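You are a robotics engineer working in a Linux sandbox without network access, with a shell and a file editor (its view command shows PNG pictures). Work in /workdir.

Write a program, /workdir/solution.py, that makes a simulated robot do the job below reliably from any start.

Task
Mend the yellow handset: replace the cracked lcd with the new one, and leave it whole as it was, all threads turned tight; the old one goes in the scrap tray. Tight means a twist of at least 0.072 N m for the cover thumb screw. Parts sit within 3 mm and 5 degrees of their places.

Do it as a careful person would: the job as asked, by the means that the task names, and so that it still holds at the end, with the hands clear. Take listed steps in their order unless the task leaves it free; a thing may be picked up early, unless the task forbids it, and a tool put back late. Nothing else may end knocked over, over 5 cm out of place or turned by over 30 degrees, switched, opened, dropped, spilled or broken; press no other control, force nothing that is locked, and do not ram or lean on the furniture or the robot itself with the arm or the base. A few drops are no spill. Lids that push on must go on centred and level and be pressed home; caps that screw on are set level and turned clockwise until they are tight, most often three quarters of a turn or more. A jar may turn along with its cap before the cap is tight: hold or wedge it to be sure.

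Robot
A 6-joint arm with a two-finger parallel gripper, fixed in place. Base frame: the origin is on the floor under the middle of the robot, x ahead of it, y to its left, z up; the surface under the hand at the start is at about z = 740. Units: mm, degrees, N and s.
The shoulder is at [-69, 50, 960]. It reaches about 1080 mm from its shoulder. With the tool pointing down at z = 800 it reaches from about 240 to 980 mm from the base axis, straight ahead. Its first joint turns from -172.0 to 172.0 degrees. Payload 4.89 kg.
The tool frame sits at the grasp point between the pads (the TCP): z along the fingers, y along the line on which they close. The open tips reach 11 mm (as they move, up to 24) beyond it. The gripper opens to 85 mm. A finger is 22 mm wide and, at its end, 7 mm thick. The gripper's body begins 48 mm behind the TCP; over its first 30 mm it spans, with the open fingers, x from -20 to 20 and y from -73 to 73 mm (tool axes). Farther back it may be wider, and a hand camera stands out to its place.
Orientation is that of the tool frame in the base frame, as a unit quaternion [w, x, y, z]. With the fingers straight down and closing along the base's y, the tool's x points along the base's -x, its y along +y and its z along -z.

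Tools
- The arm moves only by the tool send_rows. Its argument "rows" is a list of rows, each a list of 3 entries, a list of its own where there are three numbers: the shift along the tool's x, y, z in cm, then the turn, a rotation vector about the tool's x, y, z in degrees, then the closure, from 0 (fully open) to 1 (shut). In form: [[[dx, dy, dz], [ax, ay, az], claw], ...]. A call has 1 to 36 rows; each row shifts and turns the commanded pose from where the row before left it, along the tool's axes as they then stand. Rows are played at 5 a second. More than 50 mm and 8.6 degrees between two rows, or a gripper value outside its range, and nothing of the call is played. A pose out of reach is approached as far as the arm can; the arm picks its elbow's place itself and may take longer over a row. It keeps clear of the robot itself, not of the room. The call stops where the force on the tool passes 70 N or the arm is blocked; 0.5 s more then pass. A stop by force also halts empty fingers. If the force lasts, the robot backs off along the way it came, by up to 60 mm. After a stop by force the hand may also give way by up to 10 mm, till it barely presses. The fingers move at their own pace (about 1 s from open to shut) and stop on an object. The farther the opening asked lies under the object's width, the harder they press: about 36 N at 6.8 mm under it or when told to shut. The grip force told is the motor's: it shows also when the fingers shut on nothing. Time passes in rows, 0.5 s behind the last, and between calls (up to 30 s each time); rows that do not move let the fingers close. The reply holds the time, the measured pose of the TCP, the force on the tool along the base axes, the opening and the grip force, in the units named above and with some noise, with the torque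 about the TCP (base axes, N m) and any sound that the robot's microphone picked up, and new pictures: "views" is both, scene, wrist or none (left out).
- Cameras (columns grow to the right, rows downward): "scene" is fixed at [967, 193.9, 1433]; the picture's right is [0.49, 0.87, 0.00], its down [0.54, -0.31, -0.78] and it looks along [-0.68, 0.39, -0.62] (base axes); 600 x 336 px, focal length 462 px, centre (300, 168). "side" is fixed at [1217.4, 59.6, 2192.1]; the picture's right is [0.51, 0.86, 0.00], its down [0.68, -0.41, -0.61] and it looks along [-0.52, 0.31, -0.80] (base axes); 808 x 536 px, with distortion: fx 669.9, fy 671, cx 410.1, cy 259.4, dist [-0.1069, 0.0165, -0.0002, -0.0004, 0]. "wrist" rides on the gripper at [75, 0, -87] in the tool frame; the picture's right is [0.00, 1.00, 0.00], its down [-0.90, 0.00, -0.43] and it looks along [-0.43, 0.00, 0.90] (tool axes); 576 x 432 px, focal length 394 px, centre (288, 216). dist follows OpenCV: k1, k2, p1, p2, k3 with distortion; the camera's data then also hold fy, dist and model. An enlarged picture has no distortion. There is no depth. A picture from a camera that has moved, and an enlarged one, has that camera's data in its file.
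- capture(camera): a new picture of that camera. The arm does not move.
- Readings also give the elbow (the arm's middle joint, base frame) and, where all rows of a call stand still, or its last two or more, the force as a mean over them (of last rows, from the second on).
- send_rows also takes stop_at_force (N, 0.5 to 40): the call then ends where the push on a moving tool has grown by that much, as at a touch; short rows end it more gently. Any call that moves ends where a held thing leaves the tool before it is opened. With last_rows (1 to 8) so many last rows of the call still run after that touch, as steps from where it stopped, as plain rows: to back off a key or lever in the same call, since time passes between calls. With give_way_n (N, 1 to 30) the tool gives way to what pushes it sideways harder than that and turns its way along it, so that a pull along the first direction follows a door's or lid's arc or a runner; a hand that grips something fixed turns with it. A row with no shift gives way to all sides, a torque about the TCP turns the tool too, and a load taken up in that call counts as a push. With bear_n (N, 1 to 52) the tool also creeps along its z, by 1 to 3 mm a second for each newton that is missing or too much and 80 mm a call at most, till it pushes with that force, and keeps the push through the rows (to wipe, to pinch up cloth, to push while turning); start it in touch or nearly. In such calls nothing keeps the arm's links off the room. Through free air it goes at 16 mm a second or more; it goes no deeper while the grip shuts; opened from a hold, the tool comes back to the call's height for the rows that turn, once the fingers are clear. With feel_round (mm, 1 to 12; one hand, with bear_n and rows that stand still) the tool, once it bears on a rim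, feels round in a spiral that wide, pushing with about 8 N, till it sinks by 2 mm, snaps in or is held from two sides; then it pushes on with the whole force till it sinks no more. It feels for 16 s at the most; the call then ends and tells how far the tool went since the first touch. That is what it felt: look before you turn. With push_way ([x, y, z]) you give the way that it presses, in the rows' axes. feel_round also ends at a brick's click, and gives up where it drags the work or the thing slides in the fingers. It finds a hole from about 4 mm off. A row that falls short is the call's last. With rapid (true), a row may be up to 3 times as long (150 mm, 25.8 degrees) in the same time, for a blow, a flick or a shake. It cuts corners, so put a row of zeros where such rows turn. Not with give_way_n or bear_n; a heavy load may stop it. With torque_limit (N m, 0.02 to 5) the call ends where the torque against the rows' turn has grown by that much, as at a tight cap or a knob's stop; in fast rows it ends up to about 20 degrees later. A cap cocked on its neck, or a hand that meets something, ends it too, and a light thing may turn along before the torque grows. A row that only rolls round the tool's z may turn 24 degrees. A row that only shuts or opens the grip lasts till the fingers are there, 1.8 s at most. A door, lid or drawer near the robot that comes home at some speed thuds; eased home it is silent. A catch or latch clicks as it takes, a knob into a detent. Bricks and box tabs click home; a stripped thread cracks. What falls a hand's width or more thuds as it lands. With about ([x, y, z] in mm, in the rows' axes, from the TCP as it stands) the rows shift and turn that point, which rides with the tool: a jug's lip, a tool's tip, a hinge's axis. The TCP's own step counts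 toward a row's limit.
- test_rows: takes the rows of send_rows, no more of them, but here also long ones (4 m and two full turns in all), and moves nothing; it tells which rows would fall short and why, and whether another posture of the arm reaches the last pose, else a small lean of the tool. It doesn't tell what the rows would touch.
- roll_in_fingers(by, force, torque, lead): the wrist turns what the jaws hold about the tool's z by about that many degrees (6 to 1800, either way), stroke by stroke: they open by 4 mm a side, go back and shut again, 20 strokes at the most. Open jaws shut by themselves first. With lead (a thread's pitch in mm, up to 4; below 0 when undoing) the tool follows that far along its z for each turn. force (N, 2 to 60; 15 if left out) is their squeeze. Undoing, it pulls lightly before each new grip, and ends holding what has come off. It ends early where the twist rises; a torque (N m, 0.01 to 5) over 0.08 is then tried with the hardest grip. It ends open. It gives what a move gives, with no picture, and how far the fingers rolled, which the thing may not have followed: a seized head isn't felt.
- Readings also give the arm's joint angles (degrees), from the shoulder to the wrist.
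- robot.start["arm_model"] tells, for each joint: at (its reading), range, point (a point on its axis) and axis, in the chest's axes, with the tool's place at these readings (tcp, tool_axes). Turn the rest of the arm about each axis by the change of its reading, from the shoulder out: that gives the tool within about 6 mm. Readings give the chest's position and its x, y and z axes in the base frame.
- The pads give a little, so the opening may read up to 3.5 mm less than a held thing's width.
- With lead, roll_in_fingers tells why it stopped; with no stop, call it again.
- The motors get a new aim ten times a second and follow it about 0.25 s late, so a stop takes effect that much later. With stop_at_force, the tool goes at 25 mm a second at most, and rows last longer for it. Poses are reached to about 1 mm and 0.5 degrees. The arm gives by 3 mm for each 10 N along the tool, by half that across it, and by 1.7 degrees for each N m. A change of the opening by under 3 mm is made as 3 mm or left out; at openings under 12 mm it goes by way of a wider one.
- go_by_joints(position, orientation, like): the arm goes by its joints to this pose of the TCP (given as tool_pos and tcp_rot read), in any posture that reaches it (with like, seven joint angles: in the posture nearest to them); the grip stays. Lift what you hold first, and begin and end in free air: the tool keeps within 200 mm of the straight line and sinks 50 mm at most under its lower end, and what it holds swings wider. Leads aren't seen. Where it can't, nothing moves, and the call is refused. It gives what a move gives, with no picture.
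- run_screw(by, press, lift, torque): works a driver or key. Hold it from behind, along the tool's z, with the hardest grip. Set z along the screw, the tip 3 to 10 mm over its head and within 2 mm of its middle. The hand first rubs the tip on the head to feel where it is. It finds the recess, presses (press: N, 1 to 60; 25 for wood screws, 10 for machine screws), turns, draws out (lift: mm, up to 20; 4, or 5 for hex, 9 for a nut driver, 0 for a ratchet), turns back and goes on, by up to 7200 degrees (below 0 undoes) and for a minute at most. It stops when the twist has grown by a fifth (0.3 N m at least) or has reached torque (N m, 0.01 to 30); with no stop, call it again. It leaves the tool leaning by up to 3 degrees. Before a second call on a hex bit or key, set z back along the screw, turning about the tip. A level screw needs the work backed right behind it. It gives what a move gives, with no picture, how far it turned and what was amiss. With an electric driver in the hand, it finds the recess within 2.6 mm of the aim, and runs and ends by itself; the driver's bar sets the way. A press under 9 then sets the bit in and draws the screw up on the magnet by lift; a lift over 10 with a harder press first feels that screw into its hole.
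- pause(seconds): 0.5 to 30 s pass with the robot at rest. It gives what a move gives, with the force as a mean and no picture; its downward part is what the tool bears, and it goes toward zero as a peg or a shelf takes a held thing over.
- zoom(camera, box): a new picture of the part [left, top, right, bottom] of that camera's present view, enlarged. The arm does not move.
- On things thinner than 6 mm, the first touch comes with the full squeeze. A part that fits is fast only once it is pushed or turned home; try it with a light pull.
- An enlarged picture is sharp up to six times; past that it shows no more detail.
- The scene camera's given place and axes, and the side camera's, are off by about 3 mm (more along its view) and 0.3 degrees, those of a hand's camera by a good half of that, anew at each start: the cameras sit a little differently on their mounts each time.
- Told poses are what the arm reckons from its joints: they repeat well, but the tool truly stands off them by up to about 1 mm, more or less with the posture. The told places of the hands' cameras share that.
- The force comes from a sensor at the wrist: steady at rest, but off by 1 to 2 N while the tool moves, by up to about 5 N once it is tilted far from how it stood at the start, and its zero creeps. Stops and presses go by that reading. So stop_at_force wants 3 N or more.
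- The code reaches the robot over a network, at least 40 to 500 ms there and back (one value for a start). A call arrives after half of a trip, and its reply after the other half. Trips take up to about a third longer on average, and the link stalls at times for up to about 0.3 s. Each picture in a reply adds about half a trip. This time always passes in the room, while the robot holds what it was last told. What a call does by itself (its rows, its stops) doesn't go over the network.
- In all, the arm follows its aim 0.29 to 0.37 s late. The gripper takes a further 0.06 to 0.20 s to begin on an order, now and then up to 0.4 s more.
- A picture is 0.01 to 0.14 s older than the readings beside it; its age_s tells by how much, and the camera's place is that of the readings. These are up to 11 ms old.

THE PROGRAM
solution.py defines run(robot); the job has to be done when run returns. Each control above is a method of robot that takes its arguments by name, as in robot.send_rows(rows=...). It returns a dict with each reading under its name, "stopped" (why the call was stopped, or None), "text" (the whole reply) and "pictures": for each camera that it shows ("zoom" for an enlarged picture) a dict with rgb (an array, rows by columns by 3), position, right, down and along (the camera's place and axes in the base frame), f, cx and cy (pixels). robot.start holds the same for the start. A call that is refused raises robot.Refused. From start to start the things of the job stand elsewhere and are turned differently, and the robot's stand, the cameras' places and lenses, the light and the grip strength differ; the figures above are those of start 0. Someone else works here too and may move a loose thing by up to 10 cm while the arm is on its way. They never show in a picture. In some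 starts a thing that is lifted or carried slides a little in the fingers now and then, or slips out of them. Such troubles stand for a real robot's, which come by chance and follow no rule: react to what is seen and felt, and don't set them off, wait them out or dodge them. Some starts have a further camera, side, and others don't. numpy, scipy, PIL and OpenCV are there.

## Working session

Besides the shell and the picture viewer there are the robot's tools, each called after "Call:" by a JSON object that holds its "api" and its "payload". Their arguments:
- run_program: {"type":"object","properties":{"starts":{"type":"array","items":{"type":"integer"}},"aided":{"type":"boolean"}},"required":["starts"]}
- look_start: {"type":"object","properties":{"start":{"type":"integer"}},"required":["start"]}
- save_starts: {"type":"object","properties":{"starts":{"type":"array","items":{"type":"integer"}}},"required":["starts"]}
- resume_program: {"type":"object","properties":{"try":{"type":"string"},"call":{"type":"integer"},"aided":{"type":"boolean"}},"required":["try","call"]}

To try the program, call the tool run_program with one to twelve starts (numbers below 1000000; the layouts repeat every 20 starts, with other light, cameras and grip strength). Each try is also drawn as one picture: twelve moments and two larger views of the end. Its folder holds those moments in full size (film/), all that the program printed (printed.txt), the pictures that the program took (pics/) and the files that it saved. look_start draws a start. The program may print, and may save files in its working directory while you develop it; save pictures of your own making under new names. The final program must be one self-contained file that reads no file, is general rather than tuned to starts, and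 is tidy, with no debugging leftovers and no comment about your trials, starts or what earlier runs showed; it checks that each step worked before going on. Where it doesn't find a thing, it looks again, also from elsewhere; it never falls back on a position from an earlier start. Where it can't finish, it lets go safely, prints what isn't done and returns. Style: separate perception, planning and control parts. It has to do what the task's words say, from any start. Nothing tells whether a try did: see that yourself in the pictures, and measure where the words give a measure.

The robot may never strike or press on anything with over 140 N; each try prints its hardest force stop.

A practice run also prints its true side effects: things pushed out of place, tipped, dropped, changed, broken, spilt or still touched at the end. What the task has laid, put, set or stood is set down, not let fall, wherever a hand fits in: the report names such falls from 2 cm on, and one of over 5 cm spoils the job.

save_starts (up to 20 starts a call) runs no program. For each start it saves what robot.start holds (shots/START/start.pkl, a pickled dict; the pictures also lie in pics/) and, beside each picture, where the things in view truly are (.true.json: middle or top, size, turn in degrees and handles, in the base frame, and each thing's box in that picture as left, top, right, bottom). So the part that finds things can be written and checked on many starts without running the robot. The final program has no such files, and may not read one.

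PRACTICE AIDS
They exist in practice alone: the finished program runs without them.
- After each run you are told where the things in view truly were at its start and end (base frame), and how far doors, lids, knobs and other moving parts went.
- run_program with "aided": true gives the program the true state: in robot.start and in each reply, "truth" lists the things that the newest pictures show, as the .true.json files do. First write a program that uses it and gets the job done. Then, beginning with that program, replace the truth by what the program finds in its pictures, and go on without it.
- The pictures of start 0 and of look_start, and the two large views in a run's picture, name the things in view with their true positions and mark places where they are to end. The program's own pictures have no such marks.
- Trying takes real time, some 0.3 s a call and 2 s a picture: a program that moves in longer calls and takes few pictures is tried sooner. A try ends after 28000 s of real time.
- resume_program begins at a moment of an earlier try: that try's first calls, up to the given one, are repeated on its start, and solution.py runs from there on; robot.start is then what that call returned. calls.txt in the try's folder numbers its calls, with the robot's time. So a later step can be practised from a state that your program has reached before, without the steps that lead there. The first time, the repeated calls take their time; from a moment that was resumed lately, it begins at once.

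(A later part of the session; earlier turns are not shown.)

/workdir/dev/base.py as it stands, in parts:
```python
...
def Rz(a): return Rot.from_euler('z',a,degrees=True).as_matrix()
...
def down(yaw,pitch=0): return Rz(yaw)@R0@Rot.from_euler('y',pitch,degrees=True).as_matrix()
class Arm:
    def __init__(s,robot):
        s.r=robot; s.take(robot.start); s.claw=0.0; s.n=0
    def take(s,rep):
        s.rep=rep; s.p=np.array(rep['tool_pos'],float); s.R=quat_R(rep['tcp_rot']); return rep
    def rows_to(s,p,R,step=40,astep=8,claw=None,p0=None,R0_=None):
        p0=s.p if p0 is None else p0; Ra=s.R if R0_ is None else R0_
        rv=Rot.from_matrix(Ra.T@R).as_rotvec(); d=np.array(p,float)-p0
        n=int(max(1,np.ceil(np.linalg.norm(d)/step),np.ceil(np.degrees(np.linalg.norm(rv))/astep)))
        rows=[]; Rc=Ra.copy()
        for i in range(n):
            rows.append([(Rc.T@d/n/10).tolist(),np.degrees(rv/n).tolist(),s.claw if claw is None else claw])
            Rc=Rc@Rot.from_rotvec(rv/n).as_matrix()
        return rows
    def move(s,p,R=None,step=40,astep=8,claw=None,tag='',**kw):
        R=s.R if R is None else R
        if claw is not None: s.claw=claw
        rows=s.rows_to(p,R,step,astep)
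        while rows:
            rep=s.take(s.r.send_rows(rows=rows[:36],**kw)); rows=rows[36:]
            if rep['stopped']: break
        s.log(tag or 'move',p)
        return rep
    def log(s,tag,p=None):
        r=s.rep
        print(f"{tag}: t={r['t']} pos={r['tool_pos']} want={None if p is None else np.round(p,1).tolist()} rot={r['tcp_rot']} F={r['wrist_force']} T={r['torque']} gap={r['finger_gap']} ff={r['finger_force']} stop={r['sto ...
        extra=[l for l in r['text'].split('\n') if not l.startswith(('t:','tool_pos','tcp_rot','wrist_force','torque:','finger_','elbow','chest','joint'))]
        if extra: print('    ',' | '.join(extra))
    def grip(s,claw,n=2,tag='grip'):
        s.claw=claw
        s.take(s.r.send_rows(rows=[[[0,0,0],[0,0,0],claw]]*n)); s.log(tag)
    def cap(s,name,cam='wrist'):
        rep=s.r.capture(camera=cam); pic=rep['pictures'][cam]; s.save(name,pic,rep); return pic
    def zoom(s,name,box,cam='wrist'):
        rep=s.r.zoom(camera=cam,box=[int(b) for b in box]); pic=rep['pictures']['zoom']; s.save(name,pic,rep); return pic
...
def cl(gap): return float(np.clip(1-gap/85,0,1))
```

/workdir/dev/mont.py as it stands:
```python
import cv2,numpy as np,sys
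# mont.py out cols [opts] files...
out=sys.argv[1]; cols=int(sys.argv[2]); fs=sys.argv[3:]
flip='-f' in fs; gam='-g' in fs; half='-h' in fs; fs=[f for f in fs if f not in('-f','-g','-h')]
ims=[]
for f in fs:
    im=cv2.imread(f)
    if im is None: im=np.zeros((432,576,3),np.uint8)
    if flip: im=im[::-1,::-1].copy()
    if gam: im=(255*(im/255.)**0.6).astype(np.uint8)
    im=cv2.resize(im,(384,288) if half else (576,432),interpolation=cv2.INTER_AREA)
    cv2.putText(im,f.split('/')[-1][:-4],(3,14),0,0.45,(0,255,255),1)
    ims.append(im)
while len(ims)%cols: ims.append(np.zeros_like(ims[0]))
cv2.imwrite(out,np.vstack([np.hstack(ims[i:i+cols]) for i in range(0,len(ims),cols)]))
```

```bash
cd /workdir; cat runs/004*/printed.txt
```

```text
move: t=2.3 pos=[299.5, 429.3, 850.3] want=[300, 430, 850] rot=[-0.001, 0.0, 1.0, 0.002] F=[0.2, 0.5, 0.2] T=[-0.08, 0.02, 0.01] gap=85.1 ff=0.0 stop=None
still: t=3.4 pos=[299.1, 429.3, 850.4] want=None rot=[0.0, 0.0, 1.0, 0.001] F=[0.4, 0.8, 0.2] T=[-0.11, 0.05, 0.01] gap=85.1 ff=0.0 stop=None
     mean force: [0.26, 0.71, 0.12]
still: t=4.5 pos=[299.1, 429.3, 850.3] want=None rot=[0.0, 0.0, 1.0, 0.001] F=[0.2, 0.7, -0.1] T=[-0.09, 0.0, 0.0] gap=85.1 ff=0.0 stop=None
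     mean force: [0.29, 0.74, 0.13]
still: t=5.5 pos=[299.1, 429.3, 850.3] want=None rot=[0.0, 0.0, 1.0, 0.001] F=[0.4, 0.8, 0.5] T=[-0.12, 0.05, 0.0] gap=85.1 ff=0.2 stop=None
     mean force: [0.28, 0.73, 0.14]
still: t=6.6 pos=[299.1, 429.3, 850.3] want=None rot=[0.0, 0.0, 1.0, 0.001] F=[0.0, 0.8, 0.0] T=[-0.1, -0.01, 0.0] gap=85.1 ff=0.0 stop=None
     mean force: [0.28, 0.75, 0.14]
small: t=7.5 pos=[299.1, 429.3, 850.3] want=None rot=[0.0, 0.0, 1.0, 0.001] F=[0.1, 0.8, 0.1] T=[-0.11, 0.0, 0.0] gap=85.1 ff=0.1 stop=None
small: t=8.4 pos=[299.1, 429.3, 850.3] want=None rot=[0.0, 0.0, 1.0, 0.001] F=[0.5, 0.6, 0.3] T=[-0.09, 0.06, 0.0] gap=85.1 ff=0.1 stop=None
small: t=9.3 pos=[298.3, 430.0, 850.4] want=None rot=[0.0, 0.0, 1.0, 0.001] F=[-0.3, 0.2, 0.2] T=[-0.03, -0.04, 0.01] gap=85.1 ff=0.0 stop=None
small: t=10.1 pos=[298.3, 430.0, 850.4] want=None rot=[0.0, 0.0, 1.0, 0.001] F=[-0.1, 0.3, 0.3] T=[-0.04, -0.03, 0.0] gap=85.1 ff=0.0 stop=None
move: t=11.2 pos=[299.7, 429.7, 771.9] want=[300, 430, 772] rot=[0.0, 0.0, 1.0, 0.0] F=[-0.5, 0.4, 0.7] T=[-0.04, -0.1, 0.01] gap=85.1 ff=0.0 stop=None
g85: t=12.7 pos=[299.7, 429.8, 772.1] want=None rot=[0.0, 0.0, 1.0, 0.001] F=[-0.5, 0.4, 0.6] T=[-0.04, -0.09, 0.01] gap=85.1 ff=0.0 stop=None
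     mean force: [-0.48, 0.31, 0.65]
touch: t=18.0 pos=[299.5, 430.2, 751.1] want=[300, 430, 745] rot=[0.0, 0.0, 1.0, 0.001] F=[0.3, 0.5, 0.5] T=[-0.05, 0.03, 0.03] gap=85.1 ff=0.0 stop=stopped in row 24: the force on the tool changed by as much as was asked; the commanded pose now lies on the row's line, as far along as the tool got
     stopped in row 24: the force on the tool changed by as much as was asked; the commanded pose now lies on the row's line, as far along as the tool got
pause: t=19.1 pos=[299.5, 430.2, 751.1] want=None rot=[0.0, 0.0, 1.0, 0.001] F=[0.3, 0.3, 0.4] T=[-0.03, 0.04, 0.01] gap=85.1 ff=0.2 stop=None
     mean force: [0.32, 0.34, 0.55]
move: t=20.6 pos=[300.4, 429.5, 771.8] want=[300, 430, 772] rot=[0.0, 0.0, 1.0, 0.0] F=[0.0, 0.4, 0.2] T=[-0.03, -0.01, 0.0] gap=70.5 ff=0.1 stop=None
g70: t=22.0 pos=[300.3, 429.5, 771.7] want=None rot=[0.0, 0.0, 1.0, 0.0] F=[0.1, 0.0, 0.7] T=[0.02, -0.01, 0.0] gap=70.5 ff=0.1 stop=None
     mean force: [0.17, 0.17, 0.51]
touch: t=26.3 pos=[300.1, 429.7, 756.3] want=[300, 430, 745] rot=[0.0, 0.0, 1.0, 0.0] F=[0.3, 0.6, 0.4] T=[-0.07, 0.02, 0.01] gap=70.5 ff=0.2 stop=stopped in row 18: the force on the tool changed by as much as was asked; the commanded pose now lies on the row's line, as far along as the tool got
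     stopped in row 18: the force on the tool changed by as much as was asked; the commanded pose now lies on the row's line, as far along as the tool got
pause: t=27.3 pos=[300.1, 429.7, 756.3] want=None rot=[0.0, 0.0, 1.0, 0.0] F=[0.3, 0.7, 0.4] T=[-0.07, 0.03, 0.01] gap=70.5 ff=0.4 stop=None
     mean force: [0.19, 0.54, 0.38]
move: t=28.9 pos=[300.4, 429.7, 772.0] want=[300, 430, 772] rot=[-0.001, 0.0, 1.0, -0.003] F=[-0.1, 0.2, -0.1] T=[-0.04, -0.02, -0.01] gap=56.4 ff=0.1 stop=None
g56: t=30.3 pos=[300.4, 429.7, 771.9] want=None rot=[-0.001, 0.0, 1.0, -0.003] F=[-0.2, 0.4, -0.1] T=[-0.07, -0.03, -0.01] gap=56.4 ff=0.1 stop=None
     mean force: [-0.2, 0.17, -0.04]
touch: t=33.8 pos=[300.3, 429.9, 760.2] want=[300, 430, 745] rot=[-0.001, 0.0, 1.0, -0.002] F=[-0.5, -0.1, 0.7] T=[-0.02, -0.05, 0.03] gap=56.4 ff=0.2 stop=stopped in row 15: the force on the tool changed by as much as was asked; the commanded pose now lies on the row's line, as far along as the tool got
     stopped in row 15: the force on the tool changed by as much as was asked; the commanded pose now lies on the row's line, as far along as the tool got
pause: t=34.9 pos=[300.3, 429.9, 760.2] want=None rot=[-0.001, 0.0, 1.0, -0.003] F=[-0.1, -0.1, 0.6] T=[0.01, -0.03, 0.01] gap=56.4 ff=0.1 stop=None
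     mean force: [-0.21, 0.02, 0.57]
move: t=36.4 pos=[300.2, 429.6, 771.6] want=[300, 430, 772] rot=[0.001, 0.0, 1.0, 0.002] F=[-0.5, 0.4, 0.0] T=[-0.04, -0.1, 0.0] gap=40.5 ff=0.0 stop=None
g40: t=37.8 pos=[300.2, 429.6, 771.5] want=None rot=[0.001, 0.0, 1.0, 0.002] F=[-0.8, 0.7, 0.1] T=[-0.08, -0.14, 0.0] gap=40.5 ff=0.1 stop=None
     mean force: [-0.64, 0.52, 0.2]
touch: t=40.7 pos=[300.3, 429.8, 762.5] want=[300, 430, 745] rot=[0.001, 0.0, 1.0, 0.001] F=[-0.2, 0.4, 0.8] T=[-0.05, -0.07, 0.01] gap=40.5 ff=0.0 stop=stopped in row 12: the force on the tool changed by as much as was asked; the commanded pose now lies on the row's line, as far along as the tool got
     stopped in row 12: the force on the tool changed by as much as was asked; the commanded pose now lies on the row's line, as far along as the tool got
pause: t=41.8 pos=[300.3, 429.8, 762.5] want=None rot=[0.001, 0.0, 1.0, 0.002] F=[-0.3, 0.3, 0.7] T=[-0.04, -0.05, 0.0] gap=40.5 ff=0.0 stop=None
     mean force: [-0.33, 0.4, 0.69]
move: t=43.3 pos=[299.6, 430.3, 772.2] want=[300, 430, 772] rot=[-0.001, 0.0, 1.0, -0.002] F=[0.2, 0.2, -0.3] T=[-0.04, 0.02, -0.01] gap=25.3 ff=0.1 stop=None
g25: t=44.8 pos=[299.6, 430.3, 772.2] want=None rot=[-0.001, 0.0, 1.0, -0.002] F=[0.3, 0.1, -0.3] T=[0.0, 0.03, 0.0] gap=25.3 ff=0.1 stop=None
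     mean force: [0.21, 0.26, -0.24]
touch: t=47.3 pos=[299.4, 430.0, 763.9] want=[300, 430, 745] rot=[-0.001, 0.0, 1.0, -0.002] F=[-0.2, -0.1, 1.0] T=[0.02, -0.01, 0.03] gap=25.3 ff=0.0 stop=stopped in row 10: the force on the tool changed by as much as was asked; the commanded pose now lies on the row's line, as far along as the tool got
     stopped in row 10: the force on the tool changed by as much as was asked; the commanded pose now lies on the row's line, as far along as the tool got
pause: t=48.4 pos=[299.4, 430.0, 763.9] want=None rot=[-0.001, 0.0, 1.0, -0.002] F=[-0.4, -0.2, 0.9] T=[0.05, -0.04, 0.04] gap=25.3 ff=0.0 stop=None
     mean force: [-0.41, -0.22, 0.9]
move: t=49.9 pos=[300.0, 429.9, 772.1] want=[300, 430, 772] rot=[0.002, 0.0, 1.0, 0.002] F=[0.2, 1.0, -0.1] T=[-0.11, 0.03, 0.01] gap=15.2 ff=0.2 stop=None
g15: t=51.3 pos=[300.0, 429.9, 772.1] want=None rot=[0.002, 0.0, 1.0, 0.002] F=[0.0, 0.8, -0.2] T=[-0.1, 0.01, 0.0] gap=15.2 ff=0.0 stop=None
     mean force: [0.08, 0.84, 0.03]
touch: t=53.9 pos=[300.2, 430.0, 764.5] want=[300, 430, 745] rot=[0.001, 0.0, 1.0, 0.002] F=[-0.3, 0.3, 1.1] T=[-0.03, -0.08, 0.01] gap=15.2 ff=0.0 stop=stopped in row 10: the force on the tool changed by as much as was asked; the commanded pose now lies on the row's line, as far along as the tool got
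     stopped in row 10: the force on the tool changed by as much as was asked; the commanded pose now lies on the row's line, as far along as the tool got
pause: t=55.0 pos=[300.2, 430.0, 764.5] want=None rot=[0.002, 0.0, 1.0, 0.002] F=[-0.2, 0.3, 1.0] T=[-0.03, -0.05, 0.02] gap=15.2 ff=0.0 stop=None
     mean force: [-0.2, 0.33, 0.99]
move: t=56.5 pos=[300.3, 430.0, 771.4] want=[300, 430, 772] rot=[-0.001, 0.0, 1.0, -0.002] F=[-0.3, 0.3, 0.3] T=[-0.05, -0.04, 0.0] gap=0.0 ff=26.7 stop=None
g0: t=58.0 pos=[300.3, 430.0, 771.4] want=None rot=[-0.001, 0.0, 1.0, -0.002] F=[-0.2, 0.3, 0.2] T=[-0.03, -0.03, 0.0] gap=0.0 ff=26.5 stop=None
     mean force: [-0.2, 0.37, 0.24]
touch: t=60.6 pos=[300.2, 430.1, 764.1] want=[300, 430, 745] rot=[-0.001, 0.0, 1.0, -0.002] F=[-0.6, 0.1, 0.6] T=[0.01, -0.14, 0.02] gap=0.0 ff=26.6 stop=stopped in row 10: the force on the tool changed by as much as was asked; the commanded pose now lies on the row's line, as far along as the tool got
     stopped in row 10: the force on the tool changed by as much as was asked; the commanded pose now lies on the row's line, as far along as the tool got
pause: t=61.7 pos=[300.2, 430.1, 764.1] want=None rot=[-0.001, 0.0, 1.0, -0.002] F=[-0.6, -0.3, 0.4] T=[0.03, -0.1, 0.01] gap=0.0 ff=26.2 stop=None
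     mean force: [-0.64, -0.19, 0.59]
```

```bash
cd /workdir; cat > dev/e1.py <<'E'
def tr(a,names=None):
    for t in a.rep.get('truth',[]):
        if names is None or any(n in t['name'] for n in names): print('      TRUTH',t['name'],t.get('centre'),t.get('size'),t.get('yaw'),t.get('tilt'),t.get('foot_top_z'))
def run(robot):
    a=Arm(robot)
    a.move([334,555,860],down(0),claw=cl(28))
    a.move([334,555,830],down(0),step=10)
    a.move([334,555,809],down(0),step=5)
    a.move([334,555,809],down(0),step=5)
    a.take(robot.capture(camera='wrist')); tr(a,['screw'])
    for i in range(3):
        a.take(robot.roll_in_fingers(by=-720,force=30,lead=-0.7)); a.log('roll')
        a.take(robot.capture(camera='wrist')); tr(a,['screw'])
        if 'come off' in a.rep['text'] or a.rep['finger_force']>5: break
    a.cap('s1')
E
cat dev/base.py dev/e1.py > solution.py
```

```text
(no output)
```

Call:
{"api": "run_program", "payload": {"starts": [0], "aided": true}}

```text
start 0: the program crashed; ended at 6 s after 5 calls; force stops 0; side effects: none; picture: runs/005_start0/film.png
truly, at the start (base frame, mm): new lcd middle [498.0, 438.0, 754.0], turned 159.0 degrees; handset chassis middle [390.0, 555.0, 768.0], turned 0.0 degrees; handset back cover middle [390.0, 555.0, 778.0], turned 0.0 degrees; handset front cover middle [390.0, 555.0, 770.0], turned 0.0 degrees; cover thumb screw middle [334.0, 555.0, 784.0], turned 0.0 degrees; cover thumb screw middle [443.0, 555.0, 784.0], turned 0.0 degrees; scrap top [590.0, 670.0, 744.0], turned 0.0 degrees; parts rest middle [190.0, 645.0, 746.0], turned 0.0 degrees; screw stand middle [390.0, 670.0, 746.0], turned 0.0 degrees; leaflet middle [390.0, 914.0, 873.0], turned 0.0 degrees
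truly, at the end (base frame, mm): new lcd middle [498.0, 438.0, 754.0], turned 159.0 degrees; handset chassis middle [390.0, 555.0, 768.0], turned 0.0 degrees; handset back cover middle [390.0, 555.0, 778.0], turned 0.0 degrees; handset front cover middle [390.0, 555.0, 770.0], turned 0.0 degrees; cover thumb screw middle [334.0, 555.0, 784.0], turned 0.0 degrees; cover thumb screw middle [443.0, 555.0, 784.0], turned 0.0 degrees; scrap top [590.0, 670.0, 744.0], turned 0.0 degrees; screw stand middle [390.0, 670.0, 746.0], turned 0.0 degrees; parts rest middle [190.0, 645.0, 746.0], turned 0.0 degrees; parts rest middle [508.0, 469.0, 746.0], turned 11.0 degrees; scrap tray middle [590.0, 670.0, 752.0], turned 0.0 degrees; leaflet middle [390.0, 914.0, 873.0], turned 0.0 degrees
move: t=2.1 pos=[333.9, 554.5, 859.8] want=[334, 555, 860] rot=[-0.002, 0.0, 1.0, 0.0] F=[0.0, 0.6, 0.0] T=[-0.1, -0.03, 0.0] gap=27.6 ff=0.0 stop=None
move: t=3.4 pos=[334.0, 555.1, 830.5] want=[334, 555, 830] rot=[-0.001, 0.0, 1.0, 0.0] F=[-0.2, 0.4, 0.5] T=[-0.05, -0.05, 0.02] gap=27.6 ff=0.0 stop=None
move: t=5.0 pos=[334.6, 555.6, 808.6] want=[334, 555, 809] rot=[0.004, 0.0, 1.0, -0.002] F=[-0.4, 0.3, 0.7] T=[-0.02, -0.08, 0.0] gap=27.6 ff=0.1 stop=None
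move: t=5.9 pos=[333.4, 555.2, 809.8] want=[334, 555, 809] rot=[-0.001, 0.0, 1.0, 0.0] F=[0.0, 0.4, 0.2] T=[-0.05, 0.0, 0.02] gap=27.6 ff=0.1 stop=None
Traceback (most recent call last):
  File "solution.py", line 65, in run
    a.take(robot.capture(camera='wrist')); tr(a,['screw'])
    ~~~~~~^^^^^^^^^^^^^^^^^^^^^^^^^^^^^^^
  File "solution.py", line 14, in take
    s.rep=rep; s.p=np.array(rep['tool_pos'],float); s.R=quat_R(rep['tcp_rot']); return rep
                            ~~~^^^^^^^^^^^^
KeyError: 'tool_pos'
```

```bash
cd /workdir; cat runs/005*/printed.txt
```

```text
move: t=2.1 pos=[333.9, 554.5, 859.8] want=[334, 555, 860] rot=[-0.002, 0.0, 1.0, 0.0] F=[0.0, 0.6, 0.0] T=[-0.1, -0.03, 0.0] gap=27.6 ff=0.0 stop=None
move: t=3.4 pos=[334.0, 555.1, 830.5] want=[334, 555, 830] rot=[-0.001, 0.0, 1.0, 0.0] F=[-0.2, 0.4, 0.5] T=[-0.05, -0.05, 0.02] gap=27.6 ff=0.0 stop=None
move: t=5.0 pos=[334.6, 555.6, 808.6] want=[334, 555, 809] rot=[0.004, 0.0, 1.0, -0.002] F=[-0.4, 0.3, 0.7] T=[-0.02, -0.08, 0.0] gap=27.6 ff=0.1 stop=None
move: t=5.9 pos=[333.4, 555.2, 809.8] want=[334, 555, 809] rot=[-0.001, 0.0, 1.0, 0.0] F=[0.0, 0.4, 0.2] T=[-0.05, 0.0, 0.02] gap=27.6 ff=0.1 stop=None
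Traceback (most recent call last):
  File "solution.py", line 65, in run
    a.take(robot.capture(camera='wrist')); tr(a,['screw'])
    ~~~~~~^^^^^^^^^^^^^^^^^^^^^^^^^^^^^^^
  File "solution.py", line 14, in take
    s.rep=rep; s.p=np.array(rep['tool_pos'],float); s.R=quat_R(rep['tcp_rot']); return rep
                            ~~~^^^^^^^^^^^^
KeyError: 'tool_pos'
```

```bash
cd /workdir; python3 - <<'E'
s=open('dev/base.py').read()
s=s.replace("s.r=robot; s.take(robot.start); s.claw=0.0; s.n=0","s.r=robot; s.take(robot.start); s.claw=0.0; s.n=0; s.sync()")
s=s.replace("    def rows_to(","    def sync(s): s.cp=s.p.copy(); s.cR=s.R.copy()\n    def rows_to(")
s=s.replace("p0=s.p if p0 is None else p0; Ra=s.R if R0_ is None else R0_","p0=s.cp if p0 is None else p0; Ra=s.cR if R0_ is None else R0_")
s=s.replace("R=s.R if R is None else R\n","R=s.cR if R is None else R\n")
s=s.replace("""            if rep['stopped']: break
""","""            if rep['stopped']: break
        if rep['stopped']:
            d=np.array(p,float)-s.cp; u=d/max(1e-9,np.linalg.norm(d)); s.cp=s.cp+u*((s.p-s.cp)@u); s.cR=R
        else: s.cp=np.array(p,float); s.cR=R
""")
s=s.replace("rot={r['tcp_rot']}","rerr={np.round(np.degrees(Rot.from_matrix(s.R@s.cR.T).as_rotvec()),2).tolist()}")
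s+='''
def tr(rep,names=None):
    for t in rep.get('truth',[]):
        if names is None or any(n in t['name'] for n in names): print('      TRUTH',t['name'],t.get('centre'),t.get('size'),t.get('yaw'),t.get('tilt'),t.get('foot_top_z'))
'''
open('dev/base.py','w').write(s)
E
cat > dev/e1.py <<'E'
def run(robot):
    a=Arm(robot)
    a.log=lambda *x:None
    rng=np.random.default_rng(0)
    def L(tag):
        print(tag,'err',np.round(a.p-a.cp,1),'rerr',np.round(np.degrees(Rot.from_matrix(a.R@a.cR.T).as_rotvec()),2),a.rep['joint angles'])
    T=np.array([390,555,860.])
    a.move(T,down(0)); L('first')
    for i in range(4):
        a.move(T+[0,0,20]); L('up')
        a.move(T,step=5); L('down')
    for i in range(3):
        a.move(T+[0,0,5]); L('up5')
        a.move(T,step=1); L('down5')
    for i in range(14):
        a.move(a.cp+[0.25,0,0]); L('x+')
    for i in range(14):
        a.move(a.cp+[-0.25,0,0]); L('x-')
    for i in range(12):
        a.move(a.cp+[0,0,-1]); L('z-')
    for i in range(8):
        a.move(a.cp,Rz(0.2)@a.cR); L('yaw')
E
cat dev/base.py dev/e1.py > solution.py
```

```text
(no output)
```

Call:
{"api": "run_program", "payload": {"starts": [0], "aided": true}}

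```text
start 0: the program ran to its end; ended at 62 s after 63 calls; force stops 0; side effects: none; picture: runs/006_start0/film.png
truly, at the start (base frame, mm): new lcd middle [498.0, 438.0, 754.0], turned 159.0 degrees; handset chassis middle [390.0, 555.0, 768.0], turned 0.0 degrees; handset back cover middle [390.0, 555.0, 778.0], turned 0.0 degrees; handset front cover middle [390.0, 555.0, 770.0], turned 0.0 degrees; cover thumb screw middle [334.0, 555.0, 784.0], turned 0.0 degrees; cover thumb screw middle [443.0, 555.0, 784.0], turned 0.0 degrees; scrap top [590.0, 670.0, 744.0], turned 0.0 degrees; parts rest middle [190.0, 645.0, 746.0], turned 0.0 degrees; screw stand middle [390.0, 670.0, 746.0], turned 0.0 degrees; leaflet middle [390.0, 914.0, 873.0], turned 0.0 degrees
truly, at the end (base frame, mm): new lcd middle [498.0, 438.0, 754.0], turned 159.0 degrees; handset chassis middle [390.0, 555.0, 768.0], turned 0.0 degrees; handset back cover middle [390.0, 555.0, 778.0], turned 0.0 degrees; handset front cover middle [390.0, 555.0, 770.0], turned 0.0 degrees; cover thumb screw middle [334.0, 555.0, 784.0], turned 0.0 degrees; cover thumb screw middle [443.0, 555.0, 784.0], turned 0.0 degrees; scrap top [590.0, 670.0, 744.0], turned 0.0 degrees; screw stand middle [390.0, 670.0, 746.0], turned 0.0 degrees; parts rest middle [508.0, 469.0, 746.0], turned 11.0 degrees; parts rest middle [190.0, 645.0, 746.0], turned 0.0 degrees; scrap tray middle [590.0, 670.0, 752.0], turned 0.0 degrees; leaflet middle [390.0, 914.0, 873.0], turned 0.0 degrees
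47.2]
x- err [-0.6 -0.1 -0.2] rerr [0.11 0.   0.  ] [47.2, 29.9, 0.0, 95.4, 125.4, 90.0, 47.2]
x- err [-0.3 -0.1 -0.2] rerr [0.11 0.   0.  ] [47.2, 29.9, 0.0, 95.4, 125.4, 90.0, 47.2]
x- err [-0.1 -0.1 -0.2] rerr [0.11 0.   0.  ] [47.2, 29.9, 0.0, 95.4, 125.4, 90.0, 47.2]
x- err [ 0.2 -0.1 -0.2] rerr [0.11 0.   0.  ] [47.2, 29.9, 0.0, 95.4, 125.4, 90.0, 47.2]
x- err [-0.6  0.4 -0.1] rerr [0.11 0.   0.  ] [47.3, 29.9, 0.0, 95.4, 125.4, 90.0, 47.3]
x- err [-0.3  0.4 -0.1] rerr [0.11 0.   0.  ] [47.3, 29.9, 0.0, 95.4, 125.4, 90.0, 47.3]
x- err [-0.1  0.4 -0.1] rerr [0.11 0.   0.  ] [47.3, 29.9, 0.0, 95.4, 125.4, 90.0, 47.3]
x- err [ 0.2  0.4 -0.1] rerr [0.11 0.   0.  ] [47.3, 29.9, 0.0, 95.4, 125.4, 90.0, 47.3]
z- err [-0.1 -0.6  0.1] rerr [0.11 0.   0.  ] [47.2, 29.9, 0.0, 95.6, 125.6, 90.0, 47.3]
z- err [-0.4 -0.8 -0.2] rerr [0.11 0.   0.  ] [47.2, 29.9, 0.0, 95.7, 125.7, 90.0, 47.3]
z- err [-0.1 -0.6 -0.4] rerr [0. 0. 0.] [47.2, 30.0, 0.0, 95.7, 125.8, 90.0, 47.3]
z- err [-0.2 -0.7 -0.4] rerr [0. 0. 0.] [47.2, 30.1, 0.0, 95.8, 126.0, 90.0, 47.3]
z- err [-0.3 -0.7 -0.3] rerr [0.11 0.   0.  ] [47.3, 30.2, 0.0, 95.8, 126.1, 90.0, 47.3]
z- err [-0.2 -0.6 -0.3] rerr [0.11 0.   0.  ] [47.3, 30.3, 0.0, 95.9, 126.2, 90.0, 47.3]
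z- err [-0.1 -0.8 -0.2] rerr [0.11 0.   0.  ] [47.3, 30.4, 0.0, 95.9, 126.4, 90.0, 47.3]
z- err [ 0.4  0.2 -0.4] rerr [0. 0. 0.] [47.3, 30.6, 0.0, 95.8, 126.4, 90.0, 47.3]
z- err [-0.4 -0.6 -0.4] rerr [0.11 0.   0.  ] [47.3, 30.5, 0.0, 96.1, 126.6, 90.0, 47.3]
z- err [-0.3 -0.6 -0.3] rerr [0.11 0.   0.  ] [47.3, 30.6, 0.0, 96.1, 126.7, 90.0, 47.3]
z- err [-0.3 -0.7 -0.5] rerr [0.11 0.   0.  ] [47.3, 30.7, 0.0, 96.1, 126.9, 90.0, 47.3]
z- err [-0.4 -0.7 -0.7] rerr [0.11 0.   0.  ] [47.3, 30.8, 0.0, 96.2, 127.0, 90.0, 47.3]
yaw err [-0.4 -0.7 -0.7] rerr [ 0.11  0.   -0.2 ] [47.3, 30.8, 0.0, 96.2, 127.0, 90.0, 47.3]
yaw err [-0.4 -0.7 -0.7] rerr [0.11 0.   0.06] [47.3, 30.8, 0.0, 96.2, 127.0, 90.0, 46.8]
yaw err [-0.4 -0.7 -0.7] rerr [ 0.11  0.   -0.14] [47.3, 30.8, 0.0, 96.2, 127.0, 90.0, 46.8]
yaw err [-0.4 -0.7 -0.7] rerr [0.11 0.   0.23] [47.3, 30.8, 0.0, 96.2, 127.0, 90.0, 46.3]
yaw err [-0.4 -0.7 -0.7] rerr [0.11 0.   0.03] [47.3, 30.8, 0.0, 96.2, 127.0, 90.0, 46.3]
yaw err [-0.4 -0.7 -0.7] rerr [ 0.11  0.   -0.17] [47.3, 30.8, 0.0, 96.2, 127.0, 90.0, 46.3]
yaw err [-0.4 -0.7 -0.7] rerr [0.11 0.   0.09] [47.3, 30.8, 0.0, 96.2, 127.0, 90.0, 45.8]
yaw err [-0.4 -0.7 -0.7] rerr [ 0.11  0.   -0.11] [47.3, 30.8, 0.0, 96.2, 127.0, 90.0, 45.8]
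```

```bash
cd /workdir; cat runs/006*/printed.txt | head -35
```

```text
first err [-0.4 -0.4 -0.2] rerr [0.11 0.11 0.  ] [47.3, 29.9, 0.0, 95.5, 125.3, 89.9, 47.3]
up err [ 0.  -0.6  0.1] rerr [0.11 0.   0.  ] [47.2, 28.3, 0.0, 94.5, 122.9, 90.0, 47.3]
down err [ 0.4 -0.2  0.1] rerr [0.11 0.   0.  ] [47.2, 29.8, 0.0, 95.5, 125.4, 90.0, 47.3]
up err [ 0.  -0.4 -0.2] rerr [0.11 0.   0.  ] [47.2, 28.3, 0.0, 94.5, 122.9, 90.0, 47.3]
down err [ 0.3 -0.2  0.6] rerr [0.11 0.   0.  ] [47.2, 29.8, 0.0, 95.5, 125.3, 90.0, 47.3]
up err [ 0.  -0.5 -0.2] rerr [0.11 0.   0.  ] [47.3, 28.3, 0.0, 94.5, 122.9, 90.0, 47.3]
down err [ 0.1 -0.3  0. ] rerr [0.11 0.   0.  ] [47.3, 29.8, 0.0, 95.5, 125.4, 90.0, 47.3]
up err [-0.1 -0.6 -0.1] rerr [0.11 0.   0.  ] [47.3, 28.3, 0.0, 94.5, 122.9, 90.0, 47.3]
down err [-0.1 -0.4  0.2] rerr [0.11 0.   0.  ] [47.3, 29.8, 0.0, 95.5, 125.4, 90.0, 47.3]
up5 err [-0.2 -0.3 -0.1] rerr [0.11 0.   0.  ] [47.3, 29.4, 0.0, 95.3, 124.8, 90.0, 47.3]
down5 err [ 0.  -0.1  0.2] rerr [0.11 0.   0.  ] [47.3, 29.8, 0.0, 95.5, 125.4, 90.0, 47.3]
up5 err [-0.2 -0.2  0.1] rerr [0.11 0.   0.  ] [47.3, 29.4, 0.0, 95.3, 124.7, 90.0, 47.3]
down5 err [ 0.1 -0.2  0.5] rerr [0.11 0.   0.  ] [47.3, 29.8, 0.0, 95.5, 125.3, 90.0, 47.3]
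up5 err [-0.1  0.  -0.6] rerr [0.11 0.   0.  ] [47.3, 29.5, 0.0, 95.3, 124.8, 90.0, 47.3]
down5 err [ 0.1  0.1 -0.3] rerr [0.11 0.   0.  ] [47.3, 29.9, 0.0, 95.5, 125.4, 90.0, 47.3]
x+ err [-0.1  0.1 -0.2] rerr [0.11 0.   0.  ] [47.3, 29.9, 0.0, 95.5, 125.4, 90.0, 47.3]
x+ err [-0.4  0.1 -0.2] rerr [0.11 0.   0.  ] [47.3, 29.9, 0.0, 95.5, 125.4, 90.0, 47.3]
x+ err [-0.6  0.1 -0.2] rerr [0.11 0.   0.  ] [47.3, 29.9, 0.0, 95.5, 125.4, 90.0, 47.3]
x+ err [ 0.  -0.6 -0.3] rerr [0.11 0.   0.  ] [47.2, 29.9, 0.0, 95.5, 125.4, 90.0, 47.2]
x+ err [-0.2 -0.6 -0.3] rerr [0.11 0.   0.  ] [47.2, 29.9, 0.0, 95.5, 125.4, 90.0, 47.2]
x+ err [-0.5 -0.6 -0.3] rerr [0.11 0.   0.  ] [47.2, 29.9, 0.0, 95.5, 125.4, 90.0, 47.2]
x+ err [-0.8 -0.6 -0.3] rerr [0.11 0.   0.  ] [47.2, 29.9, 0.0, 95.5, 125.4, 90.0, 47.2]
x+ err [-1.  -0.6 -0.3] rerr [0.11 0.   0.  ] [47.2, 29.9, 0.0, 95.5, 125.4, 90.0, 47.2]
x+ err [-1.2 -0.6 -0.3] rerr [0.11 0.   0.  ] [47.2, 29.9, 0.0, 95.5, 125.4, 90.0, 47.2]
x+ err [-0.2  0.3 -0.2] rerr [0.11 0.   0.  ] [47.1, 30.0, 0.0, 95.3, 125.3, 90.0, 47.1]
x+ err [-0.4  0.3 -0.1] rerr [0.11 0.   0.  ] [47.1, 30.0, 0.0, 95.3, 125.3, 90.0, 47.1]
x+ err [-0.7  0.3 -0.1] rerr [0.11 0.   0.  ] [47.1, 30.0, 0.0, 95.3, 125.3, 90.0, 47.1]
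x+ err [-0.9  0.3 -0.1] rerr [0.11 0.   0.  ] [47.1, 30.0, 0.0, 95.3, 125.3, 90.0, 47.1]
x+ err [-1.2  0.3 -0.1] rerr [0.11 0.   0.  ] [47.1, 30.0, 0.0, 95.3, 125.3, 90.0, 47.1]
x- err [-0.9  0.3 -0.1] rerr [0.11 0.   0.  ] [47.1, 30.0, 0.0, 95.3, 125.3, 90.0, 47.1]
x- err [-0.7  0.3 -0.1] rerr [0.11 0.   0.  ] [47.1, 30.0, 0.0, 95.3, 125.3, 90.0, 47.1]
x- err [-0.4  0.3 -0.1] rerr [0.11 0.   0.  ] [47.1, 30.0, 0.0, 95.3, 125.3, 90.0, 47.1]
x- err [-0.2  0.3 -0.1] rerr [0.11 0.   0.  ] [47.1, 30.0, 0.0, 95.3, 125.3, 90.0, 47.1]
x- err [ 0.1  0.3 -0.1] rerr [0.11 0.   0.  ] [47.1, 30.0, 0.0, 95.3, 125.3, 90.0, 47.1]
x- err [-1.  -0.1  0. ] rerr [0.11 0.   0.  ] [47.2, 29.9, 0.0, 95.4, 125.4, 90.0, 47.2]
```

```bash
cd /workdir; cat >> dev/base.py <<'E'
def fine(a,p,R=None,tol=0.35,n=8):
    p=np.array(p,float); R=a.cR if R is None else R
    lg=a.log; a.log=lambda *x:None
    a.move(p,R,step=10)
    for i in range(n):
        e=p-a.p
        if np.linalg.norm(e[:2])<tol and abs(e[2])<0.5: break
        a.move(a.cp+e*0.8,R)
    a.log=lg; a.log(f'fine{i}',p)
E
cat > dev/e1.py <<'E'
def run(robot):
    a=Arm(robot)
    a.move([334,555,860],down(0),claw=cl(28))
    a.move([334,555,830],down(0),step=10)
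    fine(a,[334,555,809])
    tr(robot.capture(camera='wrist'),['screw'])
    for i in range(4):
        a.take(robot.roll_in_fingers(by=-720,force=30,lead=-0.7)); a.log('roll')
        print(a.rep['joint angles'], {k:v for k,v in a.rep.items() if k not in('text','truth')})
        tr(robot.capture(camera='wrist'),['screw'])
        if a.rep['finger_force']>5: break
    a.cap('s1')
E
cat dev/base.py dev/e1.py > solution.py
```

```text
(no output)
```

Call:
{"api": "run_program", "payload": {"starts": [0], "aided": true}}

```text
start 0: the program ran to its end; ended at 201 s after 13 calls; force stops 0; side effects: hs screw0 is still touched; picture: runs/007_start0/film.png
truly, at the start (base frame, mm): new lcd middle [498.0, 438.0, 754.0], turned 159.0 degrees; handset chassis middle [390.0, 555.0, 768.0], turned 0.0 degrees; handset back cover middle [390.0, 555.0, 778.0], turned 0.0 degrees; handset front cover middle [390.0, 555.0, 770.0], turned 0.0 degrees; cover thumb screw middle [334.0, 555.0, 784.0], turned 0.0 degrees; cover thumb screw middle [443.0, 555.0, 784.0], turned 0.0 degrees; scrap top [590.0, 670.0, 744.0], turned 0.0 degrees; parts rest middle [190.0, 645.0, 746.0], turned 0.0 degrees; screw stand middle [390.0, 670.0, 746.0], turned 0.0 degrees; leaflet middle [390.0, 914.0, 873.0], turned 0.0 degrees
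truly, at the end (base frame, mm): new lcd middle [498.0, 438.0, 754.0], turned 159.0 degrees; handset chassis middle [390.0, 555.0, 768.0], turned 0.0 degrees; handset back cover middle [390.0, 555.0, 778.0], turned 0.0 degrees; handset front cover middle [390.0, 555.0, 770.0], turned 0.0 degrees; cover thumb screw middle [334.0, 555.0, 793.0], turned -164.0 degrees; cover thumb screw middle [443.0, 555.0, 784.0], turned -2.0 degrees; scrap top [590.0, 670.0, 744.0], turned 0.0 degrees; screw stand middle [390.0, 670.0, 746.0], turned 0.0 degrees; parts rest middle [190.0, 645.0, 746.0], turned 0.0 degrees; parts rest middle [508.0, 469.0, 746.0], turned 11.0 degrees; scrap tray middle [590.0, 670.0, 752.0], turned 0.0 degrees; leaflet middle [390.0, 914.0, 873.0], turned 0.0 degrees
0.0, 0.0, 1.0]], 'fingers rolled': -720.0, 'strokes': 5, 'pictures': {}}
      TRUTH cover thumb screw [334.0, 555.0, 787.0] [15.0, 15.0, 16.0] -1.0 0 [779.0, 795.0]
      TRUTH cover thumb screw [443.0, 555.0, 784.0] [15.0, 15.0, 16.0] -1.0 0 [776.0, 792.0]
      TRUTH screw stand [390.0, 670.0, 746.0] [60.0, 30.0, 12.0] 0.0 0 [740.0, 752.0]
roll: t=183.1 pos=[334.9, 555.2, 815.8] want=None rerr=[1.26, -0.36, 179.42] F=[-0.5, 0.0, 0.3] T=[0.02, -0.07, 0.01] gap=22.4 ff=0.0 stop=None
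     mean force: [-0.58, 0.12, 0.17] | fingers rolled: -720.0 | strokes: 5
[50.9, 30.9, 0.0, 101.9, 132.5, 89.3, -128.5] {'stopped': None, 't': 183.1, 'tool_pos': [334.9, 555.2, 815.8], 'tcp_rot': [-0.002, 1.0, -0.005, -0.007], 'wrist_force': [-0.5, 0.0, 0.3], 'mean force': [-0.58, 0.12, 0.17], 'torque': [0.02, -0.07, 0.01], 'finger_gap': 22.4, 'finger_force': 0.0, 'joint angles': [50.9, 30.9, 0.0, 101.9, 132.5, 89.3, -128.5], 'elbow': [192.1, 174.0, 1325.0], 'chest position': [0.0, 0.1, 960.0], 'chest axes': [[1.0, 0.0, 0.0], [0.0, 1.0, 0.0], [0.0, 0.0, 1.0]], 'fingers rolled': -720.0, 'strokes': 5, 'pictures': {}}
      TRUTH cover thumb screw [334.0, 555.0, 788.0] [15.0, 15.0, 16.0] -3.0 0 [780.0, 796.0]
      TRUTH cover thumb screw [443.0, 555.0, 784.0] [15.0, 15.0, 16.0] -2.0 0 [776.0, 792.0]
      TRUTH screw stand [390.0, 670.0, 746.0] [60.0, 30.0, 12.0] 0.0 0 [740.0, 752.0]
roll: t=201.1 pos=[334.0, 555.3, 821.0] want=None rerr=[-1.14, 0.49, -160.77] F=[0.2, 0.4, 0.2] T=[-0.05, 0.03, -0.01] gap=14.8 ff=35.7 stop=it has come off its thread and is still held
     fingers rolled: -200.0 | strokes: 2 | stopped: it has come off its thread and is still held
[50.9, 30.4, 0.0, 101.8, 131.8, 89.2, -148.3] {'stopped': 'it has come off its thread and is still held', 't': 201.1, 'tool_pos': [334.0, 555.3, 821.0], 'tcp_rot': [-0.003, 0.986, 0.167, -0.007], 'wrist_force': [0.2, 0.4, 0.2], 'torque': [-0.05, 0.03, -0.01], 'finger_gap': 14.8, 'finger_force': 35.7, 'joint angles': [50.9, 30.4, 0.0, 101.8, 131.8, 89.2, -148.3], 'elbow': [189.9, 171.2, 1327.0], 'chest position': [0.0, 0.1, 960.0], 'chest axes': [[1.0, 0.0, 0.0], [0.0, 1.0, 0.0], [0.0, 0.0, 1.0]], 'fingers rolled': -200.0, 'strokes': 2, 'pictures': {}}
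      TRUTH cover thumb screw [334.0, 555.0, 793.0] [15.0, 15.0, 16.0] -164.0 2 [785.0, 802.0]
      TRUTH cover thumb screw [443.0, 555.0, 784.0] [15.0, 15.0, 16.0] -2.0 0 [776.0, 792.0]
      TRUTH screw stand [390.0, 670.0, 746.0] [60.0, 30.0, 12.0] 0.0 0 [740.0, 752.0]
```

```bash
cd /workdir; cut -c1-330 runs/007*/printed.txt | head -22; cat runs/007*/calls.txt;  python3 dev/mont.py dev/a.png 2 runs/007*/x_s1.png runs/007*/film/11*
```

```text
move: t=2.1 pos=[333.9, 554.2, 859.5] want=[334, 555, 860] rerr=[0.0, 0.23, 0.0] F=[0.1, 0.8, 0.0] T=[-0.13, -0.02, 0.01] gap=27.6 ff=0.0 stop=None
move: t=3.4 pos=[334.1, 554.7, 829.9] want=[334, 555, 830] rerr=[0.0, 0.11, 0.0] F=[-0.2, 0.2, 0.4] T=[-0.03, -0.05, 0.01] gap=27.6 ff=0.0 stop=None
fine0: t=4.6 pos=[334.1, 554.8, 809.4] want=[334.0, 555.0, 809.0] rerr=[0.0, 0.11, 0.0] F=[-0.1, 0.7, 0.1] T=[-0.1, -0.02, 0.01] gap=27.6 ff=0.1 stop=None
      TRUTH cover thumb screw [334.0, 555.0, 784.0] [15.0, 15.0, 16.0] 0.0 0 [776.0, 792.0]
      TRUTH cover thumb screw [443.0, 555.0, 784.0] [15.0, 15.0, 16.0] 0.0 0 [776.0, 792.0]
      TRUTH screw stand [390.0, 670.0, 746.0] [60.0, 30.0, 12.0] 0.0 0 [740.0, 752.0]
roll: t=58.4 pos=[333.6, 555.3, 811.4] want=None rerr=[-0.54, -0.54, 179.88] F=[0.0, -0.3, 0.7] T=[0.05, -0.01, 0.0] gap=22.4 ff=0.1 stop=None
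     mean force: [-0.18, -0.23, 0.71] | fingers rolled: -720.0 | strokes: 5
[51.3, 31.1, 0.0, 102.8, 134.4, 90.0, -128.7] {'stopped': None, 't': 58.4, 'tool_pos': [333.6, 555.3, 811.4], 'tcp_rot': [-0.003, 1.0, -0.001, 0.003], 'wrist_force': [0.0, -0.3, 0.7], 'mean force': [-0.18, -0.23, 0.71], 'torque': [0.05, -0.01, 0.0], 'finger_gap': 22.4, 'finger_force': 0.1, 'joint angles': [51.3, 31.1, 0.0, 102.8
      TRUTH cover thumb screw [334.0, 555.0, 785.0] [15.0, 15.0, 16.0] 0.0 0 [777.0, 793.0]
      TRUTH cover thumb screw [443.0, 555.0, 784.0] [15.0, 15.0, 16.0] 0.0 0 [776.0, 792.0]
      TRUTH screw stand [390.0, 670.0, 746.0] [60.0, 30.0, 12.0] 0.0 0 [740.0, 752.0]
roll: t=120.8 pos=[334.8, 555.2, 813.6] want=None rerr=[0.36, -0.9, 179.65] F=[0.2, -0.1, -0.3] T=[0.02, 0.03, 0.01] gap=22.4 ff=0.1 stop=None
     mean force: [0.35, 0.09, -0.01] | fingers rolled: -720.0 | strokes: 5
[51.0, 30.9, 0.0, 102.5, 133.7, 89.5, -128.7] {'stopped': None, 't': 120.8, 'tool_pos': [334.8, 555.2, 813.6], 'tcp_rot': [-0.005, 1.0, -0.003, -0.002], 'wrist_force': [0.2, -0.1, -0.3], 'mean force': [0.35, 0.09, -0.01], 'torque': [0.02, 0.03, 0.01], 'finger_gap': 22.4, 'finger_force': 0.1, 'joint angles': [51.0, 30.9, 0.0, 102
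      TRUTH cover thumb screw [334.0, 555.0, 787.0] [15.0, 15.0, 16.0] -1.0 0 [779.0, 795.0]
      TRUTH cover thumb screw [443.0, 555.0, 784.0] [15.0, 15.0, 16.0] -1.0 0 [776.0, 792.0]
      TRUTH screw stand [390.0, 670.0, 746.0] [60.0, 30.0, 12.0] 0.0 0 [740.0, 752.0]
roll: t=183.1 pos=[334.9, 555.2, 815.8] want=None rerr=[1.26, -0.36, 179.42] F=[-0.5, 0.0, 0.3] T=[0.02, -0.07, 0.01] gap=22.4 ff=0.0 stop=None
     mean force: [-0.58, 0.12, 0.17] | fingers rolled: -720.0 | strokes: 5
[50.9, 30.9, 0.0, 101.9, 132.5, 89.3, -128.5] {'stopped': None, 't': 183.1, 'tool_pos': [334.9, 555.2, 815.8], 'tcp_rot': [-0.002, 1.0, -0.005, -0.007], 'wrist_force': [-0.5, 0.0, 0.3], 'mean force': [-0.58, 0.12, 0.17], 'torque': [0.02, -0.07, 0.01], 'finger_gap': 22.4, 'finger_force': 0.0, 'joint angles': [50.9, 30.9, 0.0, 101
      TRUTH cover thumb screw [334.0, 555.0, 788.0] [15.0, 15.0, 16.0] -3.0 0 [780.0, 796.0]
1 2.1 s send_rows
2 3.4 s send_rows
3 4.6 s send_rows
4 4.7 s capture
5 58.4 s roll_in_fingers
6 58.4 s capture
7 120.8 s roll_in_fingers
8 120.8 s capture
9 183.1 s roll_in_fingers
10 183.1 s capture
11 201.1 s roll_in_fingers
12 201.2 s capture
13 201.3 s capture
```

View /workdir/dev/a.png

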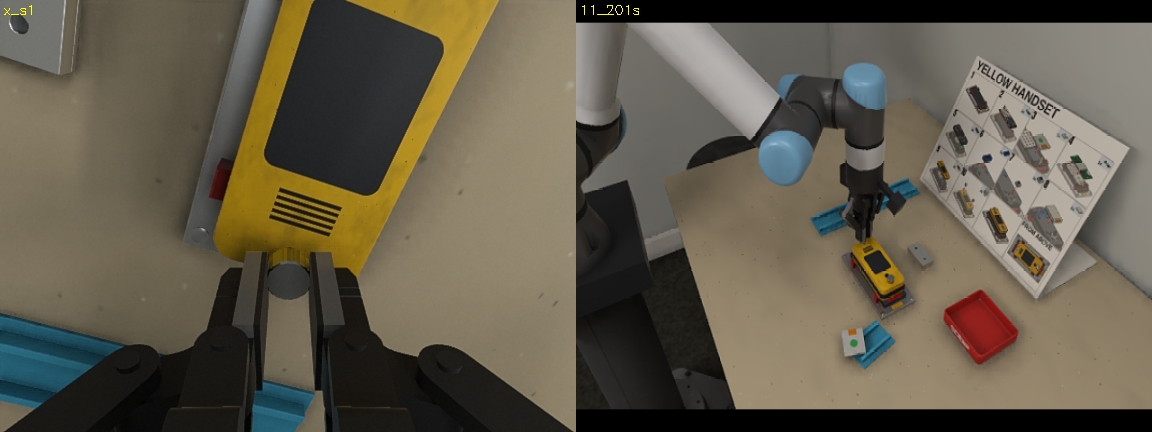

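```bash
cd /workdir; cat >> dev/base.py <<'E'
def backproj(pic,uv,z):
    d=pic['along']+pic['right']*(uv[0]-pic['cx'])/pic['f']+pic['down']*(uv[1]-pic['cy'])/pic['f']
    return pic['position']+d*(z-pic['position'][2])/d[2]
def tip(gap): return 11.1+np.sqrt(57.5**2-(37-(85-gap)/2)**2)-44
E
cat > /tmp/a.py <<'E'
exec(open('/workdir/dev/base.py').read())
pic=pickle.load(open('runs/002_start0/x_hs.pkl','rb'))['pic']
print(backproj(pic,(513.5,174.5),752),backproj(pic,(498.5,233),752),backproj(pic,(507.5,174.5),752),backproj(pic,(519.5,174.5),752))
for uv in [(483,145),(548,150),(519,253),(467,252)]: print(backproj(pic,uv,752))
print(backproj(pic,(291,111),792),backproj(pic,(290,332),792))
E
python3 /tmp/a.py
cat > dev/e1.py <<'E'
def run(robot):
    a=Arm(robot); a.claw=1.0
    a.move(a.cp+[0,0,30],step=10)
    a.move([375,670,850],down(100))
    a.move([375,670,850],down(0))
    a.cap('scr_held'); a.zoom('scr_heldz',[240,230,336,302])
    fine(a,[375,670,795])
    a.move([375,670,770],step=2,stop_at_force=3)
    a.grip(cl(26),3)
    a.move([375,670,850])
    tr(robot.capture(camera='wrist'),['screw'])
    a.move([443,555,850],claw=cl(28))
    a.move([443,555,830],step=10)
    fine(a,[443,555,809])
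    a.take(robot.roll_in_fingers(by=-1800,force=30,lead=-0.5)); a.log('roll')
    tr(robot.capture(camera='wrist'),['screw'])
    if not a.rep['stopped']:
        a.take(robot.roll_in_fingers(by=-1800,force=30,lead=-0.5)); a.log('roll')
        tr(robot.capture(camera='wrist'),['screw'])
    a.sync(); a.claw=1
    a.move(a.cp+[0,0,30],step=10)
    print(a.rep['joint angles'])
    a.move([405,670,850],down(100))
    a.move([405,670,850],down(0))
    fine(a,[405,670,795])
    a.move([405,670,770],step=2,stop_at_force=3)
    a.grip(cl(26),3)
    a.move([405,670,850])
    tr(robot.capture(camera='wrist'),['screw'])
    a.cap('stand')
    a.move([390,555,880],claw=0)
    a.cap('noscrews')
E
cat dev/base.py dev/e1.py > solution.py
```

```text
[372.53802407 670.5346237  752.        ] [406.97575206 670.73495194 752.        ] [372.55762867 667.42210706 752.        ] [372.51842392 673.64643459 752.        ]
[356.97614529 651.33236795 752.        ]
[359.36743582 684.68775311 752.        ]
[419.79653408 685.41013634 752.        ]
[419.37267878 655.63940056 752.        ]
[333.2195361 554.3646315 792.       ] [443.5337626  554.63723189 792.        ]
```

```bash
cd /workdir; sed -i 's/\[375,670/[373,670/g; s/\[405,670/[407,670/g' dev/e1.py; cat dev/base.py dev/e1.py > solution.py
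```

```text
(no output)
```

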